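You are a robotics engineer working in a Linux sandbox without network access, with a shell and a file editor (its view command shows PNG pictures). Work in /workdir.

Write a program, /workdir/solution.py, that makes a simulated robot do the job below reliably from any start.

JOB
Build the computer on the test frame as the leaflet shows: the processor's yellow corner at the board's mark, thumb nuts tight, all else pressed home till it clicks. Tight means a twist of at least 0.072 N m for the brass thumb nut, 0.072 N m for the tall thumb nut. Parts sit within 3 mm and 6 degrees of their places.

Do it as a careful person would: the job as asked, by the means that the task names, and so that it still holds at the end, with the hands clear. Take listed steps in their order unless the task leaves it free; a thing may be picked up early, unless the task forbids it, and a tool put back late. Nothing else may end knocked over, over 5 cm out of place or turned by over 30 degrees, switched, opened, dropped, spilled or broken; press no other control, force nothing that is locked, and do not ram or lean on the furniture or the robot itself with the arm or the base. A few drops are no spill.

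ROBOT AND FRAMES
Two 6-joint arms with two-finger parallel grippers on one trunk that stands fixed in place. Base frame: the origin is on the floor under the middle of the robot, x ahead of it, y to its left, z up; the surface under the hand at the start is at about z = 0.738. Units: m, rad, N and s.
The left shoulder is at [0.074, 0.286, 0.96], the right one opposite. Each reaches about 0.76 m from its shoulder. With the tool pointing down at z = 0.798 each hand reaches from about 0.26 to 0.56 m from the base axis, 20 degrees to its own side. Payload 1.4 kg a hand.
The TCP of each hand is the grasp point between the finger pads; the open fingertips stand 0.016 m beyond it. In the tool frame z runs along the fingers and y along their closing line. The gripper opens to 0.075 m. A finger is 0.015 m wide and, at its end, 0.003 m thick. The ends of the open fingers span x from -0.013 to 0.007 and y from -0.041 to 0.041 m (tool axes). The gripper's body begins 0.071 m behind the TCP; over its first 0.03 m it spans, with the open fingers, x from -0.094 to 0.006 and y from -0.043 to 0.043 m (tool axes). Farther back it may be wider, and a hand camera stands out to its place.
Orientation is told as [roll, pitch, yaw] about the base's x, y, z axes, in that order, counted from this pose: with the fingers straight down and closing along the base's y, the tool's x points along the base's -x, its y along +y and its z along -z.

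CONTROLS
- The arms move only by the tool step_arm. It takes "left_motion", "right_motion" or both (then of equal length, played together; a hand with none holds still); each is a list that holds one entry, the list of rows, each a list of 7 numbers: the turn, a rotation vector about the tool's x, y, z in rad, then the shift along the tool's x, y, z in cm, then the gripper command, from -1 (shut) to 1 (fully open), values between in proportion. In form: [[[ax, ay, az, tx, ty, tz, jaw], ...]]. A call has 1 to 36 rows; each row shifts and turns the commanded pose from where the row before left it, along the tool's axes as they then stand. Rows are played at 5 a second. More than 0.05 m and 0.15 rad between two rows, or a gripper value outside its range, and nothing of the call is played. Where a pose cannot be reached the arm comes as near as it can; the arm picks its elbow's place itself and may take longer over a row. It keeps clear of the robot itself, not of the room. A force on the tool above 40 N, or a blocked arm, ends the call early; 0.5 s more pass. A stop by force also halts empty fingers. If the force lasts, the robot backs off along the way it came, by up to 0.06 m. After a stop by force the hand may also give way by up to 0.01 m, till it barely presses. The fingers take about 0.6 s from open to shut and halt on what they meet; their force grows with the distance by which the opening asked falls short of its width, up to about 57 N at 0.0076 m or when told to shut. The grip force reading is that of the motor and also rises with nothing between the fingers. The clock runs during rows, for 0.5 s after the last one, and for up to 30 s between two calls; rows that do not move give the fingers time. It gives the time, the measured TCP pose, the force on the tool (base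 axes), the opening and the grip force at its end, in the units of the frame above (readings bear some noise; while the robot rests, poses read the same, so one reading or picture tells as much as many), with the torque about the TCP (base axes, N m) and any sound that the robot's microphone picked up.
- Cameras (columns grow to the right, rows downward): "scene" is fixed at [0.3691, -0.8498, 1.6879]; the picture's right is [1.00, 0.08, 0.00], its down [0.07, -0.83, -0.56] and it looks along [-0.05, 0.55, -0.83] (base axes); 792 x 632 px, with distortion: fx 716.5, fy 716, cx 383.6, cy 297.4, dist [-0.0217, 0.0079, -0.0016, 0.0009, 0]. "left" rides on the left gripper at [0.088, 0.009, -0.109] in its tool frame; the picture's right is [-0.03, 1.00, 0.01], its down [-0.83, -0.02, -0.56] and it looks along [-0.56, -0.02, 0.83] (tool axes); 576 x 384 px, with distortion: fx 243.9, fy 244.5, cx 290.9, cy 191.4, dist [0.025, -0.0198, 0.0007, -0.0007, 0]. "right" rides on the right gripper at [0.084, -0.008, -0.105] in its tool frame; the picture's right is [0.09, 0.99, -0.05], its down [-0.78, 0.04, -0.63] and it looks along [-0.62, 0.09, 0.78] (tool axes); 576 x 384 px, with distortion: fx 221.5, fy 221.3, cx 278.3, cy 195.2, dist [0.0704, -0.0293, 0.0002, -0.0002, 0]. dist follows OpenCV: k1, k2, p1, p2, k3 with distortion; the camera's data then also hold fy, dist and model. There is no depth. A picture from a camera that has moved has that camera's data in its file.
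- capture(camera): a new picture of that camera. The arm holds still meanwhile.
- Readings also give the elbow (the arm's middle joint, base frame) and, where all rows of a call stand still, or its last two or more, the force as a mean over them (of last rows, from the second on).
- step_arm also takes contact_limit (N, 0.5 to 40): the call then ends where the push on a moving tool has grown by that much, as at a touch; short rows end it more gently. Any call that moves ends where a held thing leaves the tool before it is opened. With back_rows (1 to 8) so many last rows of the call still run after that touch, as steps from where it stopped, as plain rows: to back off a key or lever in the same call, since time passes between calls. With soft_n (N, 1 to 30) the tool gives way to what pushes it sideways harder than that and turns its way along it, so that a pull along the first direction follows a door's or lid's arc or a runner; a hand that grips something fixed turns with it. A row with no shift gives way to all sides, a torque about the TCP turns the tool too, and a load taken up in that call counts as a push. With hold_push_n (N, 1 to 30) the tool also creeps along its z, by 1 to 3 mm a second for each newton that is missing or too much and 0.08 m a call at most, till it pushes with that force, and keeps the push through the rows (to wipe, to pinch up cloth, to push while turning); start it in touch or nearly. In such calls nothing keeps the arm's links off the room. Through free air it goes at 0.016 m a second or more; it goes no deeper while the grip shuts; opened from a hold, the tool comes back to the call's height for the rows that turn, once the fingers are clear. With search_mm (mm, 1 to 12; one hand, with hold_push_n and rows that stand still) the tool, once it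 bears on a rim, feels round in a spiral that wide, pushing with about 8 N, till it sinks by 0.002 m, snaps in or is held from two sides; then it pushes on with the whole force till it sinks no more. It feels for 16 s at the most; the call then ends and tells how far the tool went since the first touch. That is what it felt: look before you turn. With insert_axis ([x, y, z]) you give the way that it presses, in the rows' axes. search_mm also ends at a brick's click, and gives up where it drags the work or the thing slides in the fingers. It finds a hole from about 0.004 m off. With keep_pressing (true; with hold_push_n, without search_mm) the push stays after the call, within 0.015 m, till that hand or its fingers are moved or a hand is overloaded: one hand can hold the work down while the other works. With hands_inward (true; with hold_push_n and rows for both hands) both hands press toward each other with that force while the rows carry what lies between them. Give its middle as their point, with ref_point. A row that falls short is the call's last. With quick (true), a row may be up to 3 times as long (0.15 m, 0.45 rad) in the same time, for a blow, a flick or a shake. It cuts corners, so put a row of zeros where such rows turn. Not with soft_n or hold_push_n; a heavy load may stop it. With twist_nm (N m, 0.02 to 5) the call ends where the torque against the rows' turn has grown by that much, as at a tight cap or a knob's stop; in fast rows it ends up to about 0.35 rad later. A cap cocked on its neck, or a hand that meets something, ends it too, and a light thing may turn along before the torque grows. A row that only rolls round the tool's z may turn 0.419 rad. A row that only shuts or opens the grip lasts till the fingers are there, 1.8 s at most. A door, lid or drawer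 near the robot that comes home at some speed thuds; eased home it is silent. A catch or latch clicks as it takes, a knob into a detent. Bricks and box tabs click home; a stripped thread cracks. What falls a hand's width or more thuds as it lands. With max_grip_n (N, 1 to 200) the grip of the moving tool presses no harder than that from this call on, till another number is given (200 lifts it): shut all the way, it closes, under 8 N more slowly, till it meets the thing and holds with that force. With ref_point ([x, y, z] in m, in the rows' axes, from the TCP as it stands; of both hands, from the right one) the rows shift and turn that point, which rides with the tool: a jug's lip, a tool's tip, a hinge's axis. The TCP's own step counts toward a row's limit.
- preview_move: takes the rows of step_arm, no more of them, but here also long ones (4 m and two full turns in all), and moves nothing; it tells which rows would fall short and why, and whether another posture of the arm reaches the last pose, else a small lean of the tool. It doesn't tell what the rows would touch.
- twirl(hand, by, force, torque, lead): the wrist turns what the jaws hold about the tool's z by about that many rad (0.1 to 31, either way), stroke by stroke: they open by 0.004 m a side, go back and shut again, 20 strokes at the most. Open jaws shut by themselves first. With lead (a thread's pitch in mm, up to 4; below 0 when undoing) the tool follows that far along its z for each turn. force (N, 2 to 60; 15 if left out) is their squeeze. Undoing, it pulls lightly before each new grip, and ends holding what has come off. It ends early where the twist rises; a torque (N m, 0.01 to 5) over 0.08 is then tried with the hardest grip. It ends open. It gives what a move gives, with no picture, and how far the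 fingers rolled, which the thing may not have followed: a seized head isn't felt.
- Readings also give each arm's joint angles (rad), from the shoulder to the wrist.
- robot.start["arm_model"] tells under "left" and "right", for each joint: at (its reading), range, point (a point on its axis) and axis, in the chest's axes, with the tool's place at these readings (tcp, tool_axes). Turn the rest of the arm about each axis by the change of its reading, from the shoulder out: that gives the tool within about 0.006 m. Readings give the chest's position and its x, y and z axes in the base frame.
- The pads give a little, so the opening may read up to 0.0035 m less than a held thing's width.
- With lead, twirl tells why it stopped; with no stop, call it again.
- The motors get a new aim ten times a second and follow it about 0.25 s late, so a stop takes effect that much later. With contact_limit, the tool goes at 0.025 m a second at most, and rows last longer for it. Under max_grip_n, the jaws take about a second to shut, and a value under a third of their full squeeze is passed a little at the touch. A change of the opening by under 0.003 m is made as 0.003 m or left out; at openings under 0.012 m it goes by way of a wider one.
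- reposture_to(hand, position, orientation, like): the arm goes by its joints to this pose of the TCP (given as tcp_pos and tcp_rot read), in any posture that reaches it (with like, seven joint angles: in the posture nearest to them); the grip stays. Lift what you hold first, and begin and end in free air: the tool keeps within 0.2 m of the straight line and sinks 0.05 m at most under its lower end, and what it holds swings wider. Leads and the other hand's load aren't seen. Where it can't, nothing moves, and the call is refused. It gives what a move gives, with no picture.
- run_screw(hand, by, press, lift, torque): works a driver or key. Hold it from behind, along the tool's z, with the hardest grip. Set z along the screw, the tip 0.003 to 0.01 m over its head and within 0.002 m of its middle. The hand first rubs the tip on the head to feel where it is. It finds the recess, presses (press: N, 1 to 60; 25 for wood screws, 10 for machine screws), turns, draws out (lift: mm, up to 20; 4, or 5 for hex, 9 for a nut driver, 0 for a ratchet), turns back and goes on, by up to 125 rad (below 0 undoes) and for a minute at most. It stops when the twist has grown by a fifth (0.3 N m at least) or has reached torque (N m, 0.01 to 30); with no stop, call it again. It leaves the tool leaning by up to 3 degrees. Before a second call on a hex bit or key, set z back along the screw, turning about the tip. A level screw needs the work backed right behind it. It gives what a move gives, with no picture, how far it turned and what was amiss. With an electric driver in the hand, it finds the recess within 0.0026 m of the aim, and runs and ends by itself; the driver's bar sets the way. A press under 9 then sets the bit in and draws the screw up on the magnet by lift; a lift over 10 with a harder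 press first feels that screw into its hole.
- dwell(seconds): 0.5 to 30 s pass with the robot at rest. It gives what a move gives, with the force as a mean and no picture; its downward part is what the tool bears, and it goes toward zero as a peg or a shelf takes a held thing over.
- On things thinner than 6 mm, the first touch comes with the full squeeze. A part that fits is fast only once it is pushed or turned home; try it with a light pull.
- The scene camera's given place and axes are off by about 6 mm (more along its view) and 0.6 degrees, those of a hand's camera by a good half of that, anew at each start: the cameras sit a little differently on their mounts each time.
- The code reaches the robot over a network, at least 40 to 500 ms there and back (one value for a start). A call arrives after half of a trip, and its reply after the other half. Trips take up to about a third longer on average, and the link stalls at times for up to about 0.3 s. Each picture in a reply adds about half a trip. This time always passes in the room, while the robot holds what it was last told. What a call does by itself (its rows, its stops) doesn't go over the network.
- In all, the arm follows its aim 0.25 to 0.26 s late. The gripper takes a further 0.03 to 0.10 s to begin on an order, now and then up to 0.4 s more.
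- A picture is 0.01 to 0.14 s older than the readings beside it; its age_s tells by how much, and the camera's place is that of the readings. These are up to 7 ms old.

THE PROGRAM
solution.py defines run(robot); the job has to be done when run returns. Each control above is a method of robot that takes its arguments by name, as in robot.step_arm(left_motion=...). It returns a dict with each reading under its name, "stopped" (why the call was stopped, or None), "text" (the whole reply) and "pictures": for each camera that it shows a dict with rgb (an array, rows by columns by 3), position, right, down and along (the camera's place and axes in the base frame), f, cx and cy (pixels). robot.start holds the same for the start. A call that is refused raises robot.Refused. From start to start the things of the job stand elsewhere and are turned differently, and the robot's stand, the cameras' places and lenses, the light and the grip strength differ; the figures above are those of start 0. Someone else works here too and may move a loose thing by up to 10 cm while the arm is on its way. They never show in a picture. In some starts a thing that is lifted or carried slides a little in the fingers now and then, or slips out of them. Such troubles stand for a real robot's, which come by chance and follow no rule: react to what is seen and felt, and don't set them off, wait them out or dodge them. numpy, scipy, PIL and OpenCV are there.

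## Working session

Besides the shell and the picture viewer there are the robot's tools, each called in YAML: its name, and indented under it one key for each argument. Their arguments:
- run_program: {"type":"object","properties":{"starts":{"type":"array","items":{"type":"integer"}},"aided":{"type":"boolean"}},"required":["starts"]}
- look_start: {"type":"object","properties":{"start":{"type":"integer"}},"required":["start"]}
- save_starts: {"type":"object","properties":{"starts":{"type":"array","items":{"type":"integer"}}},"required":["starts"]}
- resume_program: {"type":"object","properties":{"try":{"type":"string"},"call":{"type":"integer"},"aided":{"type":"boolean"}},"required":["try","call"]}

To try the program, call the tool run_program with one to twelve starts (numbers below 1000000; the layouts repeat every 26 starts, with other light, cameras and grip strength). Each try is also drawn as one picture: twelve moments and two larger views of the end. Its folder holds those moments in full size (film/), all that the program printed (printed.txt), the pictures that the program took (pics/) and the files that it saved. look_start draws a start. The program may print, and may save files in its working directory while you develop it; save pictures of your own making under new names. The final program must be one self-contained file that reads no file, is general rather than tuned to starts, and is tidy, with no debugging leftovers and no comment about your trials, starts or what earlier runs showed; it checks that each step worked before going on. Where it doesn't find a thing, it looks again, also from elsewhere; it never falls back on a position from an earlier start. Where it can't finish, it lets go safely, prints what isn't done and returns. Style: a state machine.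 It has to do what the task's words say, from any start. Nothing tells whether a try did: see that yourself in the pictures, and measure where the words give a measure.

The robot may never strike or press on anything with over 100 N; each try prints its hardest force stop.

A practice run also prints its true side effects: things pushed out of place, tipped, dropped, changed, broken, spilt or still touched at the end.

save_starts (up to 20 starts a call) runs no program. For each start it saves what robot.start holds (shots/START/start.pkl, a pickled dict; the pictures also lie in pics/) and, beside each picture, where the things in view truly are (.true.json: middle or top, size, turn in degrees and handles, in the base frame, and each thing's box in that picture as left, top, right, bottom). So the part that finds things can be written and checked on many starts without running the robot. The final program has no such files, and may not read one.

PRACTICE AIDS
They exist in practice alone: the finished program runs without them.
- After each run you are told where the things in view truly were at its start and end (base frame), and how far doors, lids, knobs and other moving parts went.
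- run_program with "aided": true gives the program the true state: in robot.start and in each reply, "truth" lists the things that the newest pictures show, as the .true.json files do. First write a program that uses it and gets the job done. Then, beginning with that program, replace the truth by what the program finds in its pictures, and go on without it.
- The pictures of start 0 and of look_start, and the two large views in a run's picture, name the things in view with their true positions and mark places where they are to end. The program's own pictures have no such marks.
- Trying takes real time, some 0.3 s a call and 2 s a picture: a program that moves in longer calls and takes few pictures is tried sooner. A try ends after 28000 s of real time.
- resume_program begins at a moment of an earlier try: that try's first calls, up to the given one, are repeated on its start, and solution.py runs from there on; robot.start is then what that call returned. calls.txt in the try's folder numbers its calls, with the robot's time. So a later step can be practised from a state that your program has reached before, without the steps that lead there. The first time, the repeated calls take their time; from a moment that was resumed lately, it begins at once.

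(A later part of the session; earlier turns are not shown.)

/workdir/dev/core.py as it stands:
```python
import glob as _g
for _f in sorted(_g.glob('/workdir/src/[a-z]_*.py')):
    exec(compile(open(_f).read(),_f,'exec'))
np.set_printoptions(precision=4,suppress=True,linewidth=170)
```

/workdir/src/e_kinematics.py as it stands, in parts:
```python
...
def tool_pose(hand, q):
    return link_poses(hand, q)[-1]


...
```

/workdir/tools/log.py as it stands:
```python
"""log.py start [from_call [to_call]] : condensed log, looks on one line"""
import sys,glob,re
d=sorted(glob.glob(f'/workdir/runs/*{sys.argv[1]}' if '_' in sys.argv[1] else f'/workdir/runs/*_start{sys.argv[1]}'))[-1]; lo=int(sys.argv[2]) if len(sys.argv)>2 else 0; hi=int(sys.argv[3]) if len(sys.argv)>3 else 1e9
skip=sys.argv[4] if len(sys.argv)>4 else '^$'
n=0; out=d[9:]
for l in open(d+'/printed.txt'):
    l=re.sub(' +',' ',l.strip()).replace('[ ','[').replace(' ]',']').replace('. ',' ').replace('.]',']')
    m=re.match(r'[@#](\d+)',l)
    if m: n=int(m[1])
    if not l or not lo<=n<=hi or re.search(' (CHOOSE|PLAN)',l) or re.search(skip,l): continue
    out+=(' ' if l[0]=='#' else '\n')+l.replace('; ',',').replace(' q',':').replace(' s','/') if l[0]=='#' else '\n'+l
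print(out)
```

```bash
cd /workdir && cat > tools/pecks.py <<'E'
import sys,glob,re
r=sys.argv[1]; lo,hi=map(int,sys.argv[2:4]); d=sorted(glob.glob(f'/workdir/runs/*{r}' if '_' in r else f'/workdir/runs/*_start{r}'))[-1]; n=0; o=''
for l in open(d+'/printed.txt'):
    l=l.strip(); m=re.match(r'[@#](\d+)',l)
    if m: n=int(m[1])
    if not lo<=n<=hi: continue
    if 'INSERT' in l: o+='\n'+l.split()[0]+' '+l.split()[4]+':'
    if l.startswith('peck'): x=list(map(float,l.replace('[',' ').replace(']',' ').split()[3:])); o+=' (%.0f,%.0f,%.0f°|%.1f,%.1f,%.1f)'%(*[a*.0573 for a in x[:3]],*x[3:])
print(o.replace('-0,','0,').replace('-0°','0°'))
E
python tools/pecks.py 11 190 440; python tools/pecks.py 11 671 1341;  python tools/pecks.py 16 300 1073; python tools/pecks.py 6 60 220
```

```text
@200 cooling: (0,0,0°|0.5,0.7,7.0) (0,-1,0°|2.9,-0.4,8.6) (0,0,0°|0.7,-0.3,9.2) (0,0,0°|1.0,-0.0,9.0) (0,0,0°|1.0,0.2,8.9) (0,0,0°|0.8,-0.0,9.1) (0,0,0°|1.0,0.1,9.1) (0,-1,0°|1.1,0.3,8.8) (0,0,0°|1.4,0.7,8.8) (0,0,0°|0.8,0.0,9.0) (0,0,0°|0.7,-0.5,9.1) (0,-1,0°|0.6,0.1,8.8) (0,0,0°|0.8,0.1,8.9) (0,-1,0°|0.6,0.5,8.9)

@671 cooling: (0,0,0°|0.8,-0.8,8.1) (0,0,0°|-0.2,-1.1,8.1) (0,0,0°|1.1,0.6,8.2) (0,0,-1°|-2.3,-0.2,3.6) (0,0,0°|-0.3,0.1,7.9) (0,0,0°|0.0,-1.9,7.8) (0,0,0°|1.9,-0.2,7.5) (0,0,0°|-3.1,-0.6,6.9) (0,0,0°|0.3,0.9,7.7) (0,0,0°|-2.4,-1.1,3.2)
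@813 fan: (0,0,0°|-1.4,0.0,2.7)
@862 memory: (0,1,1°|-1.8,-4.0,8.7) (0,1,0°|-1.8,0.4,6.4) (0,0,0°|0.3,0.3,4.5) (0,0,0°|0.2,0.2,4.3) (0,0,0°|-1.4,-3.0,8.4) (0,0,-1°|-2.5,1.1,6.9) (0,1,0°|-4.3,-0.1,6.4) (0,0,0°|1.1,-0.9,7.2) (0,0,0°|-0.2,0.2,3.6)
@1012 memory:
@1018 memory:
@1066 memory: (0,-1,0°|0.6,0.0,5.8) (0,0,0°|-0.3,-2.0,7.4) (0,0,0°|-0.6,0.2,5.2) (0,0,0°|0.3,-1.1,6.6) (0,0,0°|0.2,-0.6,6.2) (0,0,0°|-0.8,0.2,5.1) (0,0,0°|-0.8,0.4,2.7)
@1206 boot: (0,0,0°|-2.0,0.6,10.8) (0,0,0°|-1.2,0.6,9.4) (0,0,0°|-1.1,1.5,9.1) (0,0,0°|-0.1,-1.5,11.0) (0,0,0°|-0.1,-0.4,10.6) (0,0,0°|0.1,1.8,11.7) (0,0,0°|-0.0,1.4,10.1) (0,0,0°|-0.5,-2.9,12.1) (0,0,0°|-0.6,1.7,10.1) (0,0,0°|0.6,-1.0,11.8) (0,0,0°|0.4,1.0,11.2) (0,0,0°|-1.0,-1.4,11.9) (-3,0,0°|0.3,0.2,9.7) (0,0,0°|0.1,-2.7,11.7)

@309 cooling: (0,0,0°|-0.3,-1.3,5.1) (0,-1,-1°|0.4,-0.7,4.7) (0,0,0°|3.0,1.2,5.4) (0,0,0°|0.4,-2.1,5.5) (1,1,0°|0.4,1.6,4.4) (1,0,0°|-0.5,0.0,2.6)
@405 fan: (0,1,1°|-2.2,4.2,6.4) (1,0,3°|-0.7,4.2,6.1) (0,0,1°|1.3,2.2,5.7) (0,0,0°|-1.5,0.1,4.4) (0,0,-3°|1.4,-0.8,4.5) (0,1,3°|0.2,1.6,4.9) (0,0,0°|1.2,2.1,5.6) (0,1,0°|-5.7,2.8,5.9) (0,1,-3°|0.8,-0.8,4.4) (0,0,-3°|0.9,-0.8,4.4)
@585 fan:
@621 fan: (0,1,0°|0.9,1.7,5.3) (0,0,0°|0.1,-0.6,2.2)
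@699 fan: (0,0,-4°|-0.4,-1.5,-0.5)
@768 memory: (0,0,0°|0.4,0.2,5.3) (0,0,0°|0.5,0.3,4.9) (0,0,0°|0.5,0.3,3.6)
@833 memory: (0,0,-1°|0.2,1.7,6.9) (0,0,0°|-0.3,0.5,6.3) (0,0,0°|-0.9,0.3,3.8)
@978 network: (0,0,0°|1.0,0.9,4.9) (0,0,0°|-1.0,0.8,5.3) (0,0,0°|1.1,0.8,5.0) (0,0,0°|-0.2,-0.1,5.6) (0,0,0°|-1.8,1.3,5.7) (0,0,0°|1.0,1.0,4.9) (0,0,0°|0.2,1.7,1.3)

@65 mainboard: (1,0,0°|-0.2,6.9,10.5) (-6,-1,0°|6.2,-28.1,20.1) (0,0,0°|0.3,-0.3,2.5)
@156 processor: (0,0,0°|0.1,0.3,2.9) (0,0,0°|0.2,0.6,2.9) (0,0,0°|0.4,2.7,2.9) (0,0,0°|-0.2,-1.5,2.9)
```

```bash
cd /workdir && cat > tools/mv.py <<'E'
import sys; sys.path[:0]=['/workdir/dev']
from core import *
import glob
r=sys.argv[1]; lo,hi=map(int,sys.argv[2:4]); d=sorted(glob.glob(f'/workdir/runs/*{r}' if '_' in r else f'/workdir/runs/*_start{r}'))[-1]; p0=None; q0=None
for l in open(d+'/moves.txt'):
    w=l.split()
    if not lo<=int(w[0])<=hi: continue
    h='left' if w[1]=='l' else 'right'; q=np.array(w[3:9],float)/1e3; p=tool_pose(h,q)[:3,3]*1e3
    if p0 is None: p0,q0=p,q; print('q',q)
    print(w[0],'%.1f %.1f %.1f'%tuple(p-p0),'dq',*((q-q0)*1e3).round().astype(int),'lag',*w[11:17],*(['b',*w[19:25]] if len(sys.argv)>4 else []),'F',*[round(float(x)) for x in w[-3:]]); q0=q
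E
python tools/mv.py 6 66 125 b; python tools/log.py 6 65 128
```

```text
q [-0.691  0.667  0.016 -0.67  -0.044 -1.751]
66 0.0 0.0 0.0 dq 0 0 0 0 0 0 lag -1 6 -2 -21 6 -8 b 0 -4 -9 7 -2 2 F -1 2 0
68 2.8 4.3 -8.7 dq 6 19 8 -21 16 -5 lag 6 5 4 -41 11 -4 b 1 -5 -9 1 3 2 F -4 2 2
69 3.2 4.7 -8.5 dq 0 -3 5 -6 3 2 lag 6 -22 3 -42 9 -2 b 1 -6 -7 -5 3 2 F 1 -2 0
70 3.3 4.4 -8.7 dq 0 1 -1 0 -1 0 lag 6 -23 3 -48 -2 -6 b 1 -7 -7 -11 3 2 F 0 -2 -1
71 3.5 4.7 -8.4 dq 1 -3 4 -4 0 -1 lag 6 -21 1 -51 -6 -6 b 2 -7 -6 -17 3 2 F 3 -3 0
73 2.9 4.3 -8.9 dq -1 1 0 0 -2 1 lag 3 -10 -15 -56 -6 -6 b 2 -8 -6 -23 2 1 F -2 2 -1
74 3.0 3.0 -8.6 dq -3 0 -1 -1 2 -2 lag 4 -5 -17 -63 -8 -6 b 2 -8 -6 -29 2 1 F 0 -1 -2
75 3.2 4.5 -8.9 dq 4 0 1 1 -2 0 lag 5 2 -18 -70 -6 -2 b 2 -8 -7 -35 2 1 F -6 3 0
76 3.4 3.9 -8.7 dq -1 0 -1 -1 0 2 lag 2 5 -19 -76 -4 1 b 1 -8 -8 -41 1 1 F 0 0 0
78 2.6 2.9 -9.1 dq -3 1 0 0 0 0 lag 0 7 -21 -82 -4 -4 b 1 -8 -9 -47 1 1 F -7 7 2
79 3.0 3.6 -9.0 dq 1 0 0 0 2 0 lag 2 7 -22 -88 -6 -6 b 1 -7 -10 -53 1 1 F -6 6 1
80 3.4 3.9 -8.8 dq 2 1 -3 3 -2 0 lag 2 5 -20 -97 -7 -6 b 1 -7 -11 -59 1 1 F -8 6 1
81 3.1 2.9 -8.7 dq -3 0 0 -1 2 0 lag 2 -2 -19 -103 -8 -6 b 1 -7 -12 -65 1 1 F -2 2 1
83 2.9 2.6 -8.7 dq -1 0 0 0 0 0 lag 1 8 -19 -112 -9 -7 b 1 -7 -12 -71 1 1 F -5 4 2
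84 3.1 3.0 -9.0 dq 2 0 1 -1 -2 -2 lag 0 9 -19 -117 -8 -5 b 1 -7 -12 -77 0 1 F -2 2 1
85 2.8 2.7 -9.0 dq -1 0 0 0 0 2 lag -2 10 -20 -122 -8 -2 b 1 -6 -12 -83 0 1 F -6 6 2
86 3.1 2.5 -8.8 dq 0 0 -1 0 0 0 lag -1 11 -20 -128 -8 -4 b 1 -5 -12 -89 0 1 F -2 2 4
87 2.5 2.5 -9.4 dq -1 1 1 0 0 0 lag 0 11 -22 -133 -7 -5 b 1 -5 -12 -95 0 1 F -5 4 3
88 3.7 3.1 -8.8 dq 3 -1 -1 -1 0 0 lag -1 12 -21 -139 -7 -6 b 1 -4 -12 -101 0 1 F -1 1 4
89 2.8 2.2 -9.4 dq -3 0 3 -3 0 0 lag -1 21 -1 -157 -7 -6 b 1 -3 -13 -107 0 1 F 0 1 8
90 2.8 3.3 -9.7 dq 2 0 1 1 0 0 lag 1 24 1 -99 -11 0 b 1 -3 -13 -107 0 1 F -2 2 7
92 2.4 1.7 -8.8 dq -4 -2 0 -1 1 0 lag -2 2 -26 -142 -11 -10 b 1 -3 -13 -107 0 1 F -2 3 1
93 3.2 2.5 -9.0 dq 3 1 -1 0 -1 -1 lag -1 9 -26 -148 -11 -10 b 2 -3 -14 -113 -1 0 F -8 8 4
94 3.3 2.1 -9.1 dq 0 0 0 -1 -1 -1 lag -2 7 -29 -152 -12 -10 b 2 -3 -16 -119 -2 -1 F -8 6 3
95 3.0 1.8 -9.1 dq -1 0 0 0 0 0 lag -2 5 -29 -159 -12 -10 b 1 -3 -17 -125 -3 -2 F -3 4 3
97 2.9 1.9 -9.5 dq 0 1 0 0 0 0 lag -4 10 -31 -165 -13 -11 b 1 -3 -18 -131 -3 -2 F -10 9 4
98 3.3 1.1 -8.8 dq -1 0 -3 1 0 2 lag -3 7 -29 -173 -13 -13 b 1 -3 -20 -137 -4 -3 F -5 5 3
99 3.3 1.1 -8.8 dq 0 0 0 0 0 0 lag -1 7 -31 -177 -13 -14 b 1 -3 -20 -143 -4 -4 F -9 7 2
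100 4.0 1.6 -8.8 dq 2 0 0 -1 0 -2 lag -1 3 -32 -181 -14 -13 b 1 -3 -21 -149 -5 -5 F -9 8 2
102 29.6 -23.5 -5.8 dq -2 2 -3 -144 -13 -5 lag -4 5 -29 -46 -2 -9 b 1 -3 -22 -155 -5 -5 F -4 5 -3
103 32.9 -25.1 -4.2 dq 0 5 -14 1 5 7 lag -4 -13 -17 -13 13 1 b 1 -3 -22 -149 -2 -4 F -5 3 -2
104 30.4 -23.2 -5.9 dq -1 -1 8 3 2 -4 lag -2 -24 -4 -10 14 -7 b 1 -3 -18 -143 0 -5 F -1 0 -3
105 31.3 -21.8 -5.4 dq 3 -1 0 1 2 1 lag -2 -25 -1 -5 15 -1 b 1 -5 -16 -137 2 -5 F 5 -5 -4
107 32.6 -22.2 -6.2 dq 1 13 -21 16 0 6 lag 2 6 -23 -2 17 4 b 1 -7 -14 -131 3 -5 F -5 3 -1
108 32.4 -20.2 -6.9 dq 2 3 -3 8 3 1 lag 3 3 -21 -4 16 5 b 1 -7 -14 -125 5 -4 F -5 2 -2
109 32.5 -20.2 -5.7 dq -1 -2 -1 2 3 3 lag 3 -24 -10 1 14 2 b 1 -8 -14 -119 6 -3 F 1 -1 -3
110 32.5 -19.7 -6.0 dq 1 0 1 0 0 -2 lag 5 -24 -2 7 15 -4 b 1 -8 -14 -113 6 -4 F 2 -3 -3
111 32.6 -19.4 -6.0 dq 1 0 0 0 -1 2 lag 4 -25 -2 13 16 -2 b 1 -9 -13 -107 6 -4 F 2 -3 -3
112 32.6 -19.9 -5.6 dq -1 -1 0 0 0 -2 lag 4 -25 -2 19 16 -9 b 1 -9 -13 -101 7 -4 F 5 -5 -4
113 32.9 -20.2 -8.0 dq 0 6 0 -6 0 1 lag 4 6 5 -7 17 -8 b 1 -10 -12 -95 8 -4 F 0 0 0
114 31.0 -19.2 -8.8 dq 0 1 0 8 -3 3 lag 1 9 5 45 0 -8 b 1 -10 -12 -95 8 -4 F -2 2 0
116 25.3 -19.3 -6.0 dq -10 -7 -2 28 5 -7 lag 1 -27 -7 2 9 -6 b 1 -10 -12 -95 8 -4 F 3 -2 -4
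117 22.5 -14.2 -7.5 dq 7 0 3 16 -6 7 lag 7 -28 -5 -9 2 2 b 2 -11 -12 -89 8 -2 F -2 1 -2
118 23.2 -12.4 -7.1 dq 2 0 -1 4 6 -4 lag 6 -28 -13 -6 11 -4 b 2 -12 -12 -83 8 -3 F -3 0 -4
119 22.3 -12.2 -6.8 dq 1 -2 1 3 -5 2 lag 4 -27 -19 -4 3 3 b 2 -13 -12 -77 8 -3 F 2 -3 -4
121 21.5 -13.5 -6.1 dq -4 0 -3 4 1 1 lag 1 -26 -21 -4 13 0 b 2 -13 -12 -71 8 -3 F 2 -2 -4
122 21.2 -11.3 -5.9 dq 2 0 -1 8 4 -1 lag 1 -27 -19 -6 12 -5 b 2 -13 -12 -65 8 -3 F -1 0 -5
123 20.0 -11.7 -5.9 dq 0 0 -1 5 -6 -4 lag 0 -27 -10 -4 3 -2 b 2 -13 -12 -59 8 -3 F 6 -5 -4
124 16.9 -8.6 -6.8 dq 0 1 1 15 2 5 lag -1 -28 -2 -13 14 2 b 2 -13 -12 -53 8 -3 F 2 -1 -2
runs/033_start6 #65 l mainb:71/2
@65 t157 real140 INSERT mainboard #67 l test:76/4,mainb:62/3 #72 l test:81/2,mainb:62/6 #77 l test:81/1,mainb:62/9 #82 l test:81/3,mainb:62/7 #91 l test:81/8,mainb:62/14
peck 0.0 0.0 [23.5 2.7 4.4 -0.2 6.9 10.5] #96 l test:81/2,mainb:62/0 #101 l test:81/5,mainb:62/1 #106 l test:75/52,mainb:62/15 #115 l test:75/5,mainb:63/4
peck 0.0 0.0 [-106.1 -20.7 3.4 6.2 -28.1 20.1] #120 l test:76/9,mainb:63/3 #125 l test:79/4,mainb:62/6
```

```bash
cd /workdir && wc -l src/* dev/* tools/* && cat src/g_arm.py
```

```text
    106 src/a_geometry.py
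    133 src/b_solids.py
    219 src/c_parts.py
    358 src/d_vision.py
     64 src/e_kinematics.py
    118 src/f_estimate.py
    193 src/g_arm.py
    173 src/h_world.py
    148 src/i_motion.py
    225 src/j_transfer.py
    135 src/k_finding.py
    379 src/l_handling.py
    214 src/m_machine.py
      0 dev/__pycache__
    162 dev/base0.py
      4 dev/core.py
     76 dev/exp.py
     65 dev/fitpart.py
    130 dev/h.py
     56 dev/mfit.py
     41 dev/mock.py
     16 dev/pic.py
     16 dev/plan.py
    146 dev/pmodels.py
     27 dev/reach.py
     76 dev/run.py
     14 dev/sv.py
     34 dev/t2.py
      1 dev/t2.sh
      0 tools/__pycache__
     22 tools/brief.py
     30 tools/draw.py
      2 tools/last.sh
     12 tools/log.py
     13 tools/lv.py
     16 tools/mont.py
     10 tools/mv.py
      9 tools/o.py
     10 tools/o.sh
     19 tools/ortho.py
      9 tools/pecks.py
     12 tools/plot.py
     10 tools/raw.py
      3 tools/sub.py
      8 tools/truth.py
   3514 totalwc: dev/__pycache__: Is a directory
wc: tools/__pycache__: Is a directory
```

```bash
cd /workdir && cat src/l_handling.py
```

```text
# ---------------------------------------------------------------------------------------------
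# Taking, passing on and setting down
# ---------------------------------------------------------------------------------------------

class Moved(Setback):
    """A part lies otherwise than the plan assumed."""


def inspect(world, arm, *things):
    """Refine the poses of things from one new picture. Tells whether the last of them was seen."""
    view = world.look(arm)
    return [world.track(view, thing) for thing in things][-1]


def landmarks(world, point, but):
    """The larger things that lie near a point."""
    near = [thing for thing in world.known([but]) if thing.parent is world.table and thing.kind is not CARRIER
            and thing.shape.radius > 0.025 and norm(thing.middle - point) < 0.16 + thing.shape.radius]
    return sorted(near, key=lambda thing: norm(thing.middle - point) - thing.shape.radius)[:3]


def observe(world, point, distance, earlier=(), steepness=0.85):
    """Bring the camera of an empty hand to bear on a point, from another direction than the earlier ones."""
    def preference(directions):
        return 4 * abs(directions[:, 2] + steepness) + sum(2 * np.exp(-norm(directions - old) ** 2 / 0.15) for old in earlier)

    options = [(cost, arm, T) for arm in world.arms if not world.held_by(arm)
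               for T, cost in itertools.islice(vantage(world, arm, point, distance, preference), 1)]
    if not options:
        raise Setback("no place to look from")
    _, arm, T = min(options, key=lambda option: option[0])
    go(world, arm, T)
    return arm


def look_round(world, point, distance, count, earlier=()):
    """Pictures of a place from several new directions."""
    views = []
    for _ in range(count):
        directions = [unit(point - view.arm.camera().T[:3, 3]) for view in [*earlier, *views]]
        views.append(world.look(observe(world, point, distance, directions)))
        for thing in landmarks(world, point, None):
            world.track(views[-1], thing)
    return views


def level_roll(thing):
    """Give a round part that lies on its side axes of which one is level."""
    x, y, z = thing.T[2, :3]
    if len(thing.kind.turns) > 4 and abs(z) < 0.7 and not isinstance(thing.parent, Arm):
        thing.relabel(turn(2, np.arctan2(y, x)))


def holding(arm, thing):
    return -4.5 * MM < arm.opening - thing.grasp.width * thing.world.size < 2.5 * MM


def close_on(world, arm, thing, grasp):
    """Shut the jaws, which square and centre the part between them."""
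    arm.grip(0, thing.kind.squeeze)
    thing.grasp = grasp
    if not holding(arm, thing):
        arm.grip(0, thing.kind.squeeze)
    if not holding(arm, thing):
        raise Setback(f"the jaws stopped at {arm.opening / MM:.1f} mm on the {thing.kind.name}")
    closing = arm.T[:3, 1]
    along = unit(np.cross(closing, UP if thing.parent is not world.other(arm) else arm.T[:3, 2]))
    jaws = pose(np.c_[along, closing, np.cross(along, closing)], apply(arm.T, grasp.bite[None])[0])
    thing.attach(arm, covariance=thing.play(jaws, (1.5, 0.7 + thing.kind.wobble / 2, 3), (0.5, 2, 0.3)))
    square, thing.looks = thing.pose.placed() @ grasp.tool(world.size) @ shift(grasp.bite), 0
    world.belief.update(square.J[::2], -to_twist(square.T)[::2], np.diag(np.array([0.015, 0.015, 0.4 * MM]) ** -2))


def advance(world, arm, thing, aim, retreat):
    """Bring the open jaws round a part, looking on the way. retreat(T, distance) gives the line of approach."""
    for distance in (0.02, 0):
        if arm.room(aim()) < 0.012:
            raise Moved(f"the {thing.kind.name} is out of this grasp's reach")
        arm.line(retreat(aim(), distance), 0.008)
        arm.settle(retreat(aim(), distance), 1.2, 2.5, 3)
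        inspect(world, arm, thing)
    arm.settle(aim(), 1, 0.6)


def check_hold(world, arm, thing):
    if not holding(arm, thing) or inspect(world, arm, thing) is False:
        raise Setback(f"the {thing.kind.name} does not sit in the fingers as it should")


def take(world, thing, leg):
    """Pick a part up."""
    def aim():
        return thing.T @ leg.turned @ leg.grasp.tool(world.size) @ leg.misfit

    arm, planned = leg.arm, aim()
    arm.jaws = gape(world, leg.grasp, norm(to_twist(leg.misfit)[:3]))
    go(world, arm, backed_off(planned, 0.045))
    if inspect(world, arm, *landmarks(world, thing.middle, thing), thing) is False:
        raise Setback(f"the {thing.kind.name} is not where it was")
    level_roll(thing)
    change = to_twist(inverse(planned) @ aim())
    if norm(change[:3]) > 0.12 or norm(change[3:]) > 0.008:
        raise Moved(f"the {thing.kind.name} lies otherwise than was thought")
    advance(world, arm, thing, aim, backed_off)
    tool = leg.grasp.tool(world.size)
    thing.relabel(leg.turned @ tool @ leg.misfit @ inverse(tool))
    close_on(world, arm, thing, leg.grasp)
    inspect(world, arm, thing)
    arm.line(lifted(arm, arm.T, arm.T[2, 3] + 0.03), 0.006)
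    check_hold(world, arm, thing)


def let_go(world, thing, support):
    """Open the jaws and draw the hand back."""
    arm = thing.parent
    thing.attach(support, covariance=thing.play(shift(thing.middle), 1.5, 1))
    arm.grip(gape(world, thing.grasp))
    arm.follow([*straight(arm.T, backed_off(arm.T, 0.012), 0.005), backed_off(arm.T, 0.024), backed_off(arm.T)])


def withdraw(world, arm):
    """After a mishap: note if a part has been dropped, and back off from all that is close."""
    thing = world.held_by(arm)
    arm.grip(arm.jaws, arm.squeeze)
    if thing and arm.opening < 0.5 * MM:
        thing.lose()
    if not world.held_by(arm) and not arm.jaws:
        arm.grip(arm.opening + 0.01)
    clutter, balls = Clutter.around(world, arm), load_balls(world, arm)
    if clutter.gap(arm.T, balls) < 0.02:
        ways = np.array([arm.T, backed_off(arm.T), arm.T @ shift((0, 0, -0.05)), lifted(arm, arm.T, arm.T[2, 3] + 0.035)])
        ways = ways[3:] if world.held_by(arm) else ways
        arm.line(ways[np.argmax(clutter.gap(ways, balls, 0.05) - (arm.room(ways) < 0))], 0.008, free=False)
    if arm.stopped:
        arm.resync()


def discard(world, thing):
    """Lay a part on a free bit of table, however it sits in the fingers."""
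    arm, spots = thing.parent, free_spots(world, thing)
    hands = (yaws(12)[:, None] @ turn(1, np.pi - np.array([0, 0.35, 0.7]))).reshape(-1, 4, 4)
    balls = load_balls(world, arm)
    lowest = (apply(hands, balls[:, :3])[..., 2] - balls[:, 3]).min(1)
    hands = (shift(spots)[:, None] @ shift(-np.outer(lowest + 0.008, UP)) @ hands).reshape(-1, 4, 4)
    hands = hands[np.minimum(arm.room(hands), arm.room(raised(hands, 0.04))) > 0.05]
    hands = hands[Clutter.around(world, but=[thing]).gap(raised(hands, 0.01), balls) > 0.008]
    if not len(hands):
        raise Setback(f"no room to lay the {thing.kind.name} down")
    hand = hands[norm(arm.angles(hands) - arm.q).argmin()]
    go(world, arm, raised(hand, 0.04))
    arm.line(hand, 0.005, free=False)
    thing.lose()
    arm.grip(arm.opening + 0.015)
    arm.line(raised(hand, 0.04), 0.008)


def carry(world, thing, T):
    """Bring a held part to a pose."""
    arm, hand = thing.parent, T @ inverse(thing.pose.T)
    if arm.room(hand) < 0.008:
        raise Moved(f"the {thing.kind.name} cannot be brought there as it sits in the fingers")
    go(world, arm, hand)


def set_down(world, thing, station):
    arm = thing.parent
    carry(world, thing, raised(station, 0.022))
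    inspect(world, arm, *landmarks(world, thing.middle, thing), thing)
    hand = station @ inverse(thing.pose.T)
    arm.line(raised(hand, 0.005), 0.008)
    arm.settle(raised(hand, 0.005), 1.5, 3, 2)
    arm.line(raised(hand, -0.001), 0.002, free=False)
    push(thing, station, 2.5)
    let_go(world, thing, world.table)
    if not inspect(world, arm, thing):
        raise Setback(f"the {thing.kind.name} did not stay where it was set down")


def hand_over(world, thing, leg):
    """Pass a part to the other hand."""
    def aim():
        return thing.T @ leg.taker.tool(world.size)

    def retreat(T, distance):
        return T @ shift((0, 0, -distance))

    giver, taker = leg.arm, world.other(leg.arm)
    carry(world, thing, leg.meeting)
    check_hold(world, giver, thing)
    taker.jaws = gape(world, leg.taker) + 0.004
    travel(world, taker, retreat(aim(), ARMS_LENGTH))
    if not inspect(world, taker, thing):
        raise Setback(f"the {taker.hand} hand does not see the {thing.kind.name}")
    taker.line(retreat(aim(), 0.04))
    inspect(world, taker, thing)
    advance(world, taker, thing, aim, retreat)
    close_on(world, taker, thing, leg.taker)
    giver.grip(gape(world, leg.grasp) + 0.004)
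    giver.follow([*straight(giver.T, retreat(giver.T, 0.02), 0.007), retreat(giver.T, 0.04), retreat(giver.T, ARMS_LENGTH)])
    check_hold(world, taker, thing)
    inspect(world, giver, thing)


# ---------------------------------------------------------------------------------------------
# Fitting, pressing and tightening
# ---------------------------------------------------------------------------------------------

PECKS = np.array([(0, 0), (0, 0), (1, 0), (-1, 0), (0, 0.9), (0, -0.9), (2, 0), (-2, 0), (1.1, 1.1), (-1.1, -1.1),
                  (1.1, -1.1), (-1.1, 1.1), (3, 0), (-3, 0)]) * MM


class Seat:
    """Where a part belongs, on another thing."""

    def __init__(self, world, kind, base, place):
        self.world, self.kind, self.base, self.place = world, kind, world.of_kind(base)[0], place
        self.part, self.way, self.done, self.setbacks = None, UPRIGHT, False, 0

    def placed(self):
        return self.base.placed() @ self.world.sized(self.place) @ self.way

    @property
    def T(self):
        return self.placed().T

    def marks(self):
        """The things by which the seat is located."""
        return [self.base] if self.base.kind in (FRAME, BOARD) else [*self.world.of_kind(BOARD), self.base]


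def height_above(thing, T):
    return (inverse(T) @ thing.T)[2, 3]


def bear_down(arm, hand, point, force):
    """With the hand straight above or below a pose, push down at a point until it sinks no more."""
    for _ in range(5):
        height = arm.T[2, 3]
        arm.exert([raised(hand, height - hand[2, 3])], [-force * UP], point)
        if arm.T[2, 3] > height - 0.4 * MM:
            return


def push(thing, T, force):
    bear_down(thing.parent, T @ inverse(thing.pose.T), T[:3, 3], force)


def insert(world, thing, seat):
    """Guide a held part into the mouth of its seat, feeling round for it if it lands on the rim."""
    def aim(height):
        return shift(offset + height * UP) @ seat.T @ inverse(thing.pose.T)

    def sight():
        view = world.look(arm)
        for one in [*seat.marks(), thing]:
            if world.track(view, one) is False and one is seat.marks()[0]:
                raise Setback(f"the {one.kind.name} does not show where it was")
        if not holding(arm, thing) or arm.room(np.array([aim(0), aim(mouth + 0.003)])).min() < 0.008:
            raise Setback(f"the {thing.kind.name} has slid too far in the fingers")
        logged(world, arm, [*seat.marks(), thing])  #DBG

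    arm, mouth, offset = thing.parent, thing.kind.mouth * world.size, np.zeros(3)
    carry(world, thing, raised(seat.T, mouth + 0.014))
    sight()
    for ahead, aside in PECKS:
        forward = unit((seat.T[:3, 3] - arm.camera().T[:3, 3]) * (1, 1, 0))
        offset = ahead * forward + aside * np.cross(UP, forward)
        for _ in range(3):
            arm.line(aim(mouth + 0.003), 0.005)
            arm.settle(aim(mouth + 0.003), 1, 2, 3)
            sight()
            if norm((arm.T - aim(0))[:2, 3]) < 2 * MM:
                break
        arm.settle(aim(mouth + 0.002), 0.45, 1.4)
        arm.follow([aim(mouth + height) for height in np.array([1, -0.2, -1.4, -2.6]) * MM], free=False)
        push(thing, shift(offset) @ seat.T, 4)
        sight()
        trace('peck', ahead * 1e3, aside * 1e3, to_twist(inverse(seat.T) @ thing.T) * 1e3)  #DBG
        if clicked(arm) or height_above(thing, seat.T) < max(mouth - 2 * MM, 1.9 * MM):
            return
    raise Setback(f"the {thing.kind.name} does not go into its seat")


def clicked(arm):
    return "snap" in arm.heard or "click" in arm.heard


def press(arm, hand, point):
    """With the hand about a pose, press down on a point, harder and harder. Tells whether it clicked."""
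    start = arm.T[2, 3]
    for force in (8, 13, 18, 22, 26, 29, 32, 35):
        if clicked(arm) or norm(arm.reply[arm.hand + "_force"]) > 35 or arm.T[2, 3] < min(start, hand[2, 3]) - 0.005:
            break
        bear_down(arm, hand, point, force)
        trace('press', force, (arm.T - hand)[:3, 3] * 1e3, arm.reply[arm.hand + "_force"])  #DBG
    bear_down(arm, hand, point, 0.5)
    return clicked(arm)


def press_with_fingertips(world, thing):
    """Press on the middle of a part that stands in the mouth of its seat. Tells whether it clicked."""
    def aim():
        return thing.T @ ways[a, g] @ thing.kind.presses[g].tool(world.size)

    costs, ways = Grips(world, thing, thing.kind.presses).at(thing.T)
    if not np.isfinite(costs.min()):
        raise Setback(f"no fingertip reaches the top of the {thing.kind.name}")
    a, g = np.unravel_index(costs.argmin(), costs.shape)
    arm = world.arms[a]
    arm.jaws, arm.heard = 0.001, ""
    go(world, arm, raised(aim(), 0.022))
    inspect(world, arm, *landmarks(world, thing.middle, thing), thing)
    arm.line(raised(aim(), 0.003), 0.006)
    arm.settle(raised(aim(), 0.003), 0.7, 1.5)
    arm.line(raised(aim(), -0.002), 0.0015, free=False)
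    home = press(arm, aim(), apply(aim(), thing.kind.presses[g].bite[None])[0])
    arm.line(raised(aim(), 0.022), 0.008)
    return home


def sits(world, thing, seat, arm, slack):
    """Whether a part is seen at its seat, or up to some height above it: from where a hand is, or else from elsewhere."""
    directions = []
    for attempt in range(3):
        arm = observe(world, thing.middle, 0.16, directions, 0.7) if attempt else arm
        directions.append(unit(thing.middle - arm.camera().T[:3, 3]))
        seen = inspect(world, arm, *seat.marks(), thing)
        miss = to_twist(inverse(seat.T) @ thing.T)
        trace('sits', miss * 1e3)  #DBG
        tilt = norm(miss[:2]) if thing.kind in NUTS else norm(miss[:3])
        if seen and norm(miss[3:5]) < 1.8 * MM and miss[5] < slack + 1.1 * MM and tilt < 0.02 + 0.8 * MM / thing.shape.radius:
            return True
    return False


def stroke_for(world, nut, seat):
    """The arm and grasp that can turn a nut farthest at a time, and the angles that the stroke goes through."""
    grips, angles = Grips(world, nut), np.arange(360, -360, -10) * DEG
    hands = (raised(seat.T, 0.001) @ turn(2, angles[:36]))[:, None] @ grips.tools
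    costs = np.tile(grips.by_clearance(hands, grips.by_reach(hands), grips.clutter), (2, 1, 1))
    best, best_merit = None, 0
    for a, g in np.argwhere(np.isfinite(costs).sum(0) > 6):
        arm, grasp = world.arms[a], grips.grasps[g]
        jumps = abs(np.diff(arm.angles(np.tile(hands[:, g], (2, 1, 1))), axis=0, prepend=0)).max(1)
        good = (costs[:, a, g] < grasp.cost + grasp.lean ** 2 + 1.4) & (jumps < 0.35)
        for run in np.split(np.arange(72), np.flatnonzero(~good)):
            run = run[1:][:21]
            merit = (len(run) - 2) / (1 + costs[run, a, g].mean()) if len(run) > 2 else 0
            if merit > best_merit:
                best, best_merit = (arm, grasp, angles[run]), merit
    return best


def tighten(world, nut, seat, arm, grasp, angles):
    """Run a nut down its stud, stroke by stroke, until the pads slip on it."""
    def hand(angle, lower=0.0):
        return raised(seat.T, height - lower) @ turn(2, angle) @ grasp.tool(world.size)

    height = np.clip(height_above(nut, seat.T), 0, 4 * MM)
    arm.jaws = gape(world, grasp)
    go(world, arm, backed_off(hand(angles[0])))
    inspect(world, arm, *seat.marks(), nut)
    advance(world, arm, seat.base, lambda: hand(angles[0]), backed_off)
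    turned = 0
    while turned < 7.5 * 2 * np.pi:
        arm.grip(0, SQ[0])
        shut = arm.opening
        arm.follow(hand(np.linspace(angles[0], angles[-1], len(angles) * 3 // 4 + 1)[1:], 0.002), free=False, quick=True)
        turned += angles[0] - angles[-1]
        rate = (arm.angles(hand(angles[-1])) - arm.angles(hand(angles[-1] + 0.05))) / 0.05
        lag = (joints_for(arm.hand, arm.command)[0] - arm.q - arm.bias) * STIFFNESS
        trace('stroke %.2f' % (turned / 2 / np.pi), 'op', shut * 1e3, (arm.opening - shut) * 1e3, 'tq %.3f' % (lag @ rate), 'j6 %.3f' % (lag * rate)[5])  #DBG
        arm.grip(gape(world, grasp))
        height = max(height - (angles[0] - angles[-1]) / (2 * np.pi) * 0.5 * MM, 0)
        arm.follow(hand(np.linspace(angles[-1], angles[0], len(angles) * 3 // 4 + 1)), quick=True)
    arm.line(backed_off(arm.T), 0.008)
    inspect(world, arm, *seat.marks(), nut)
```

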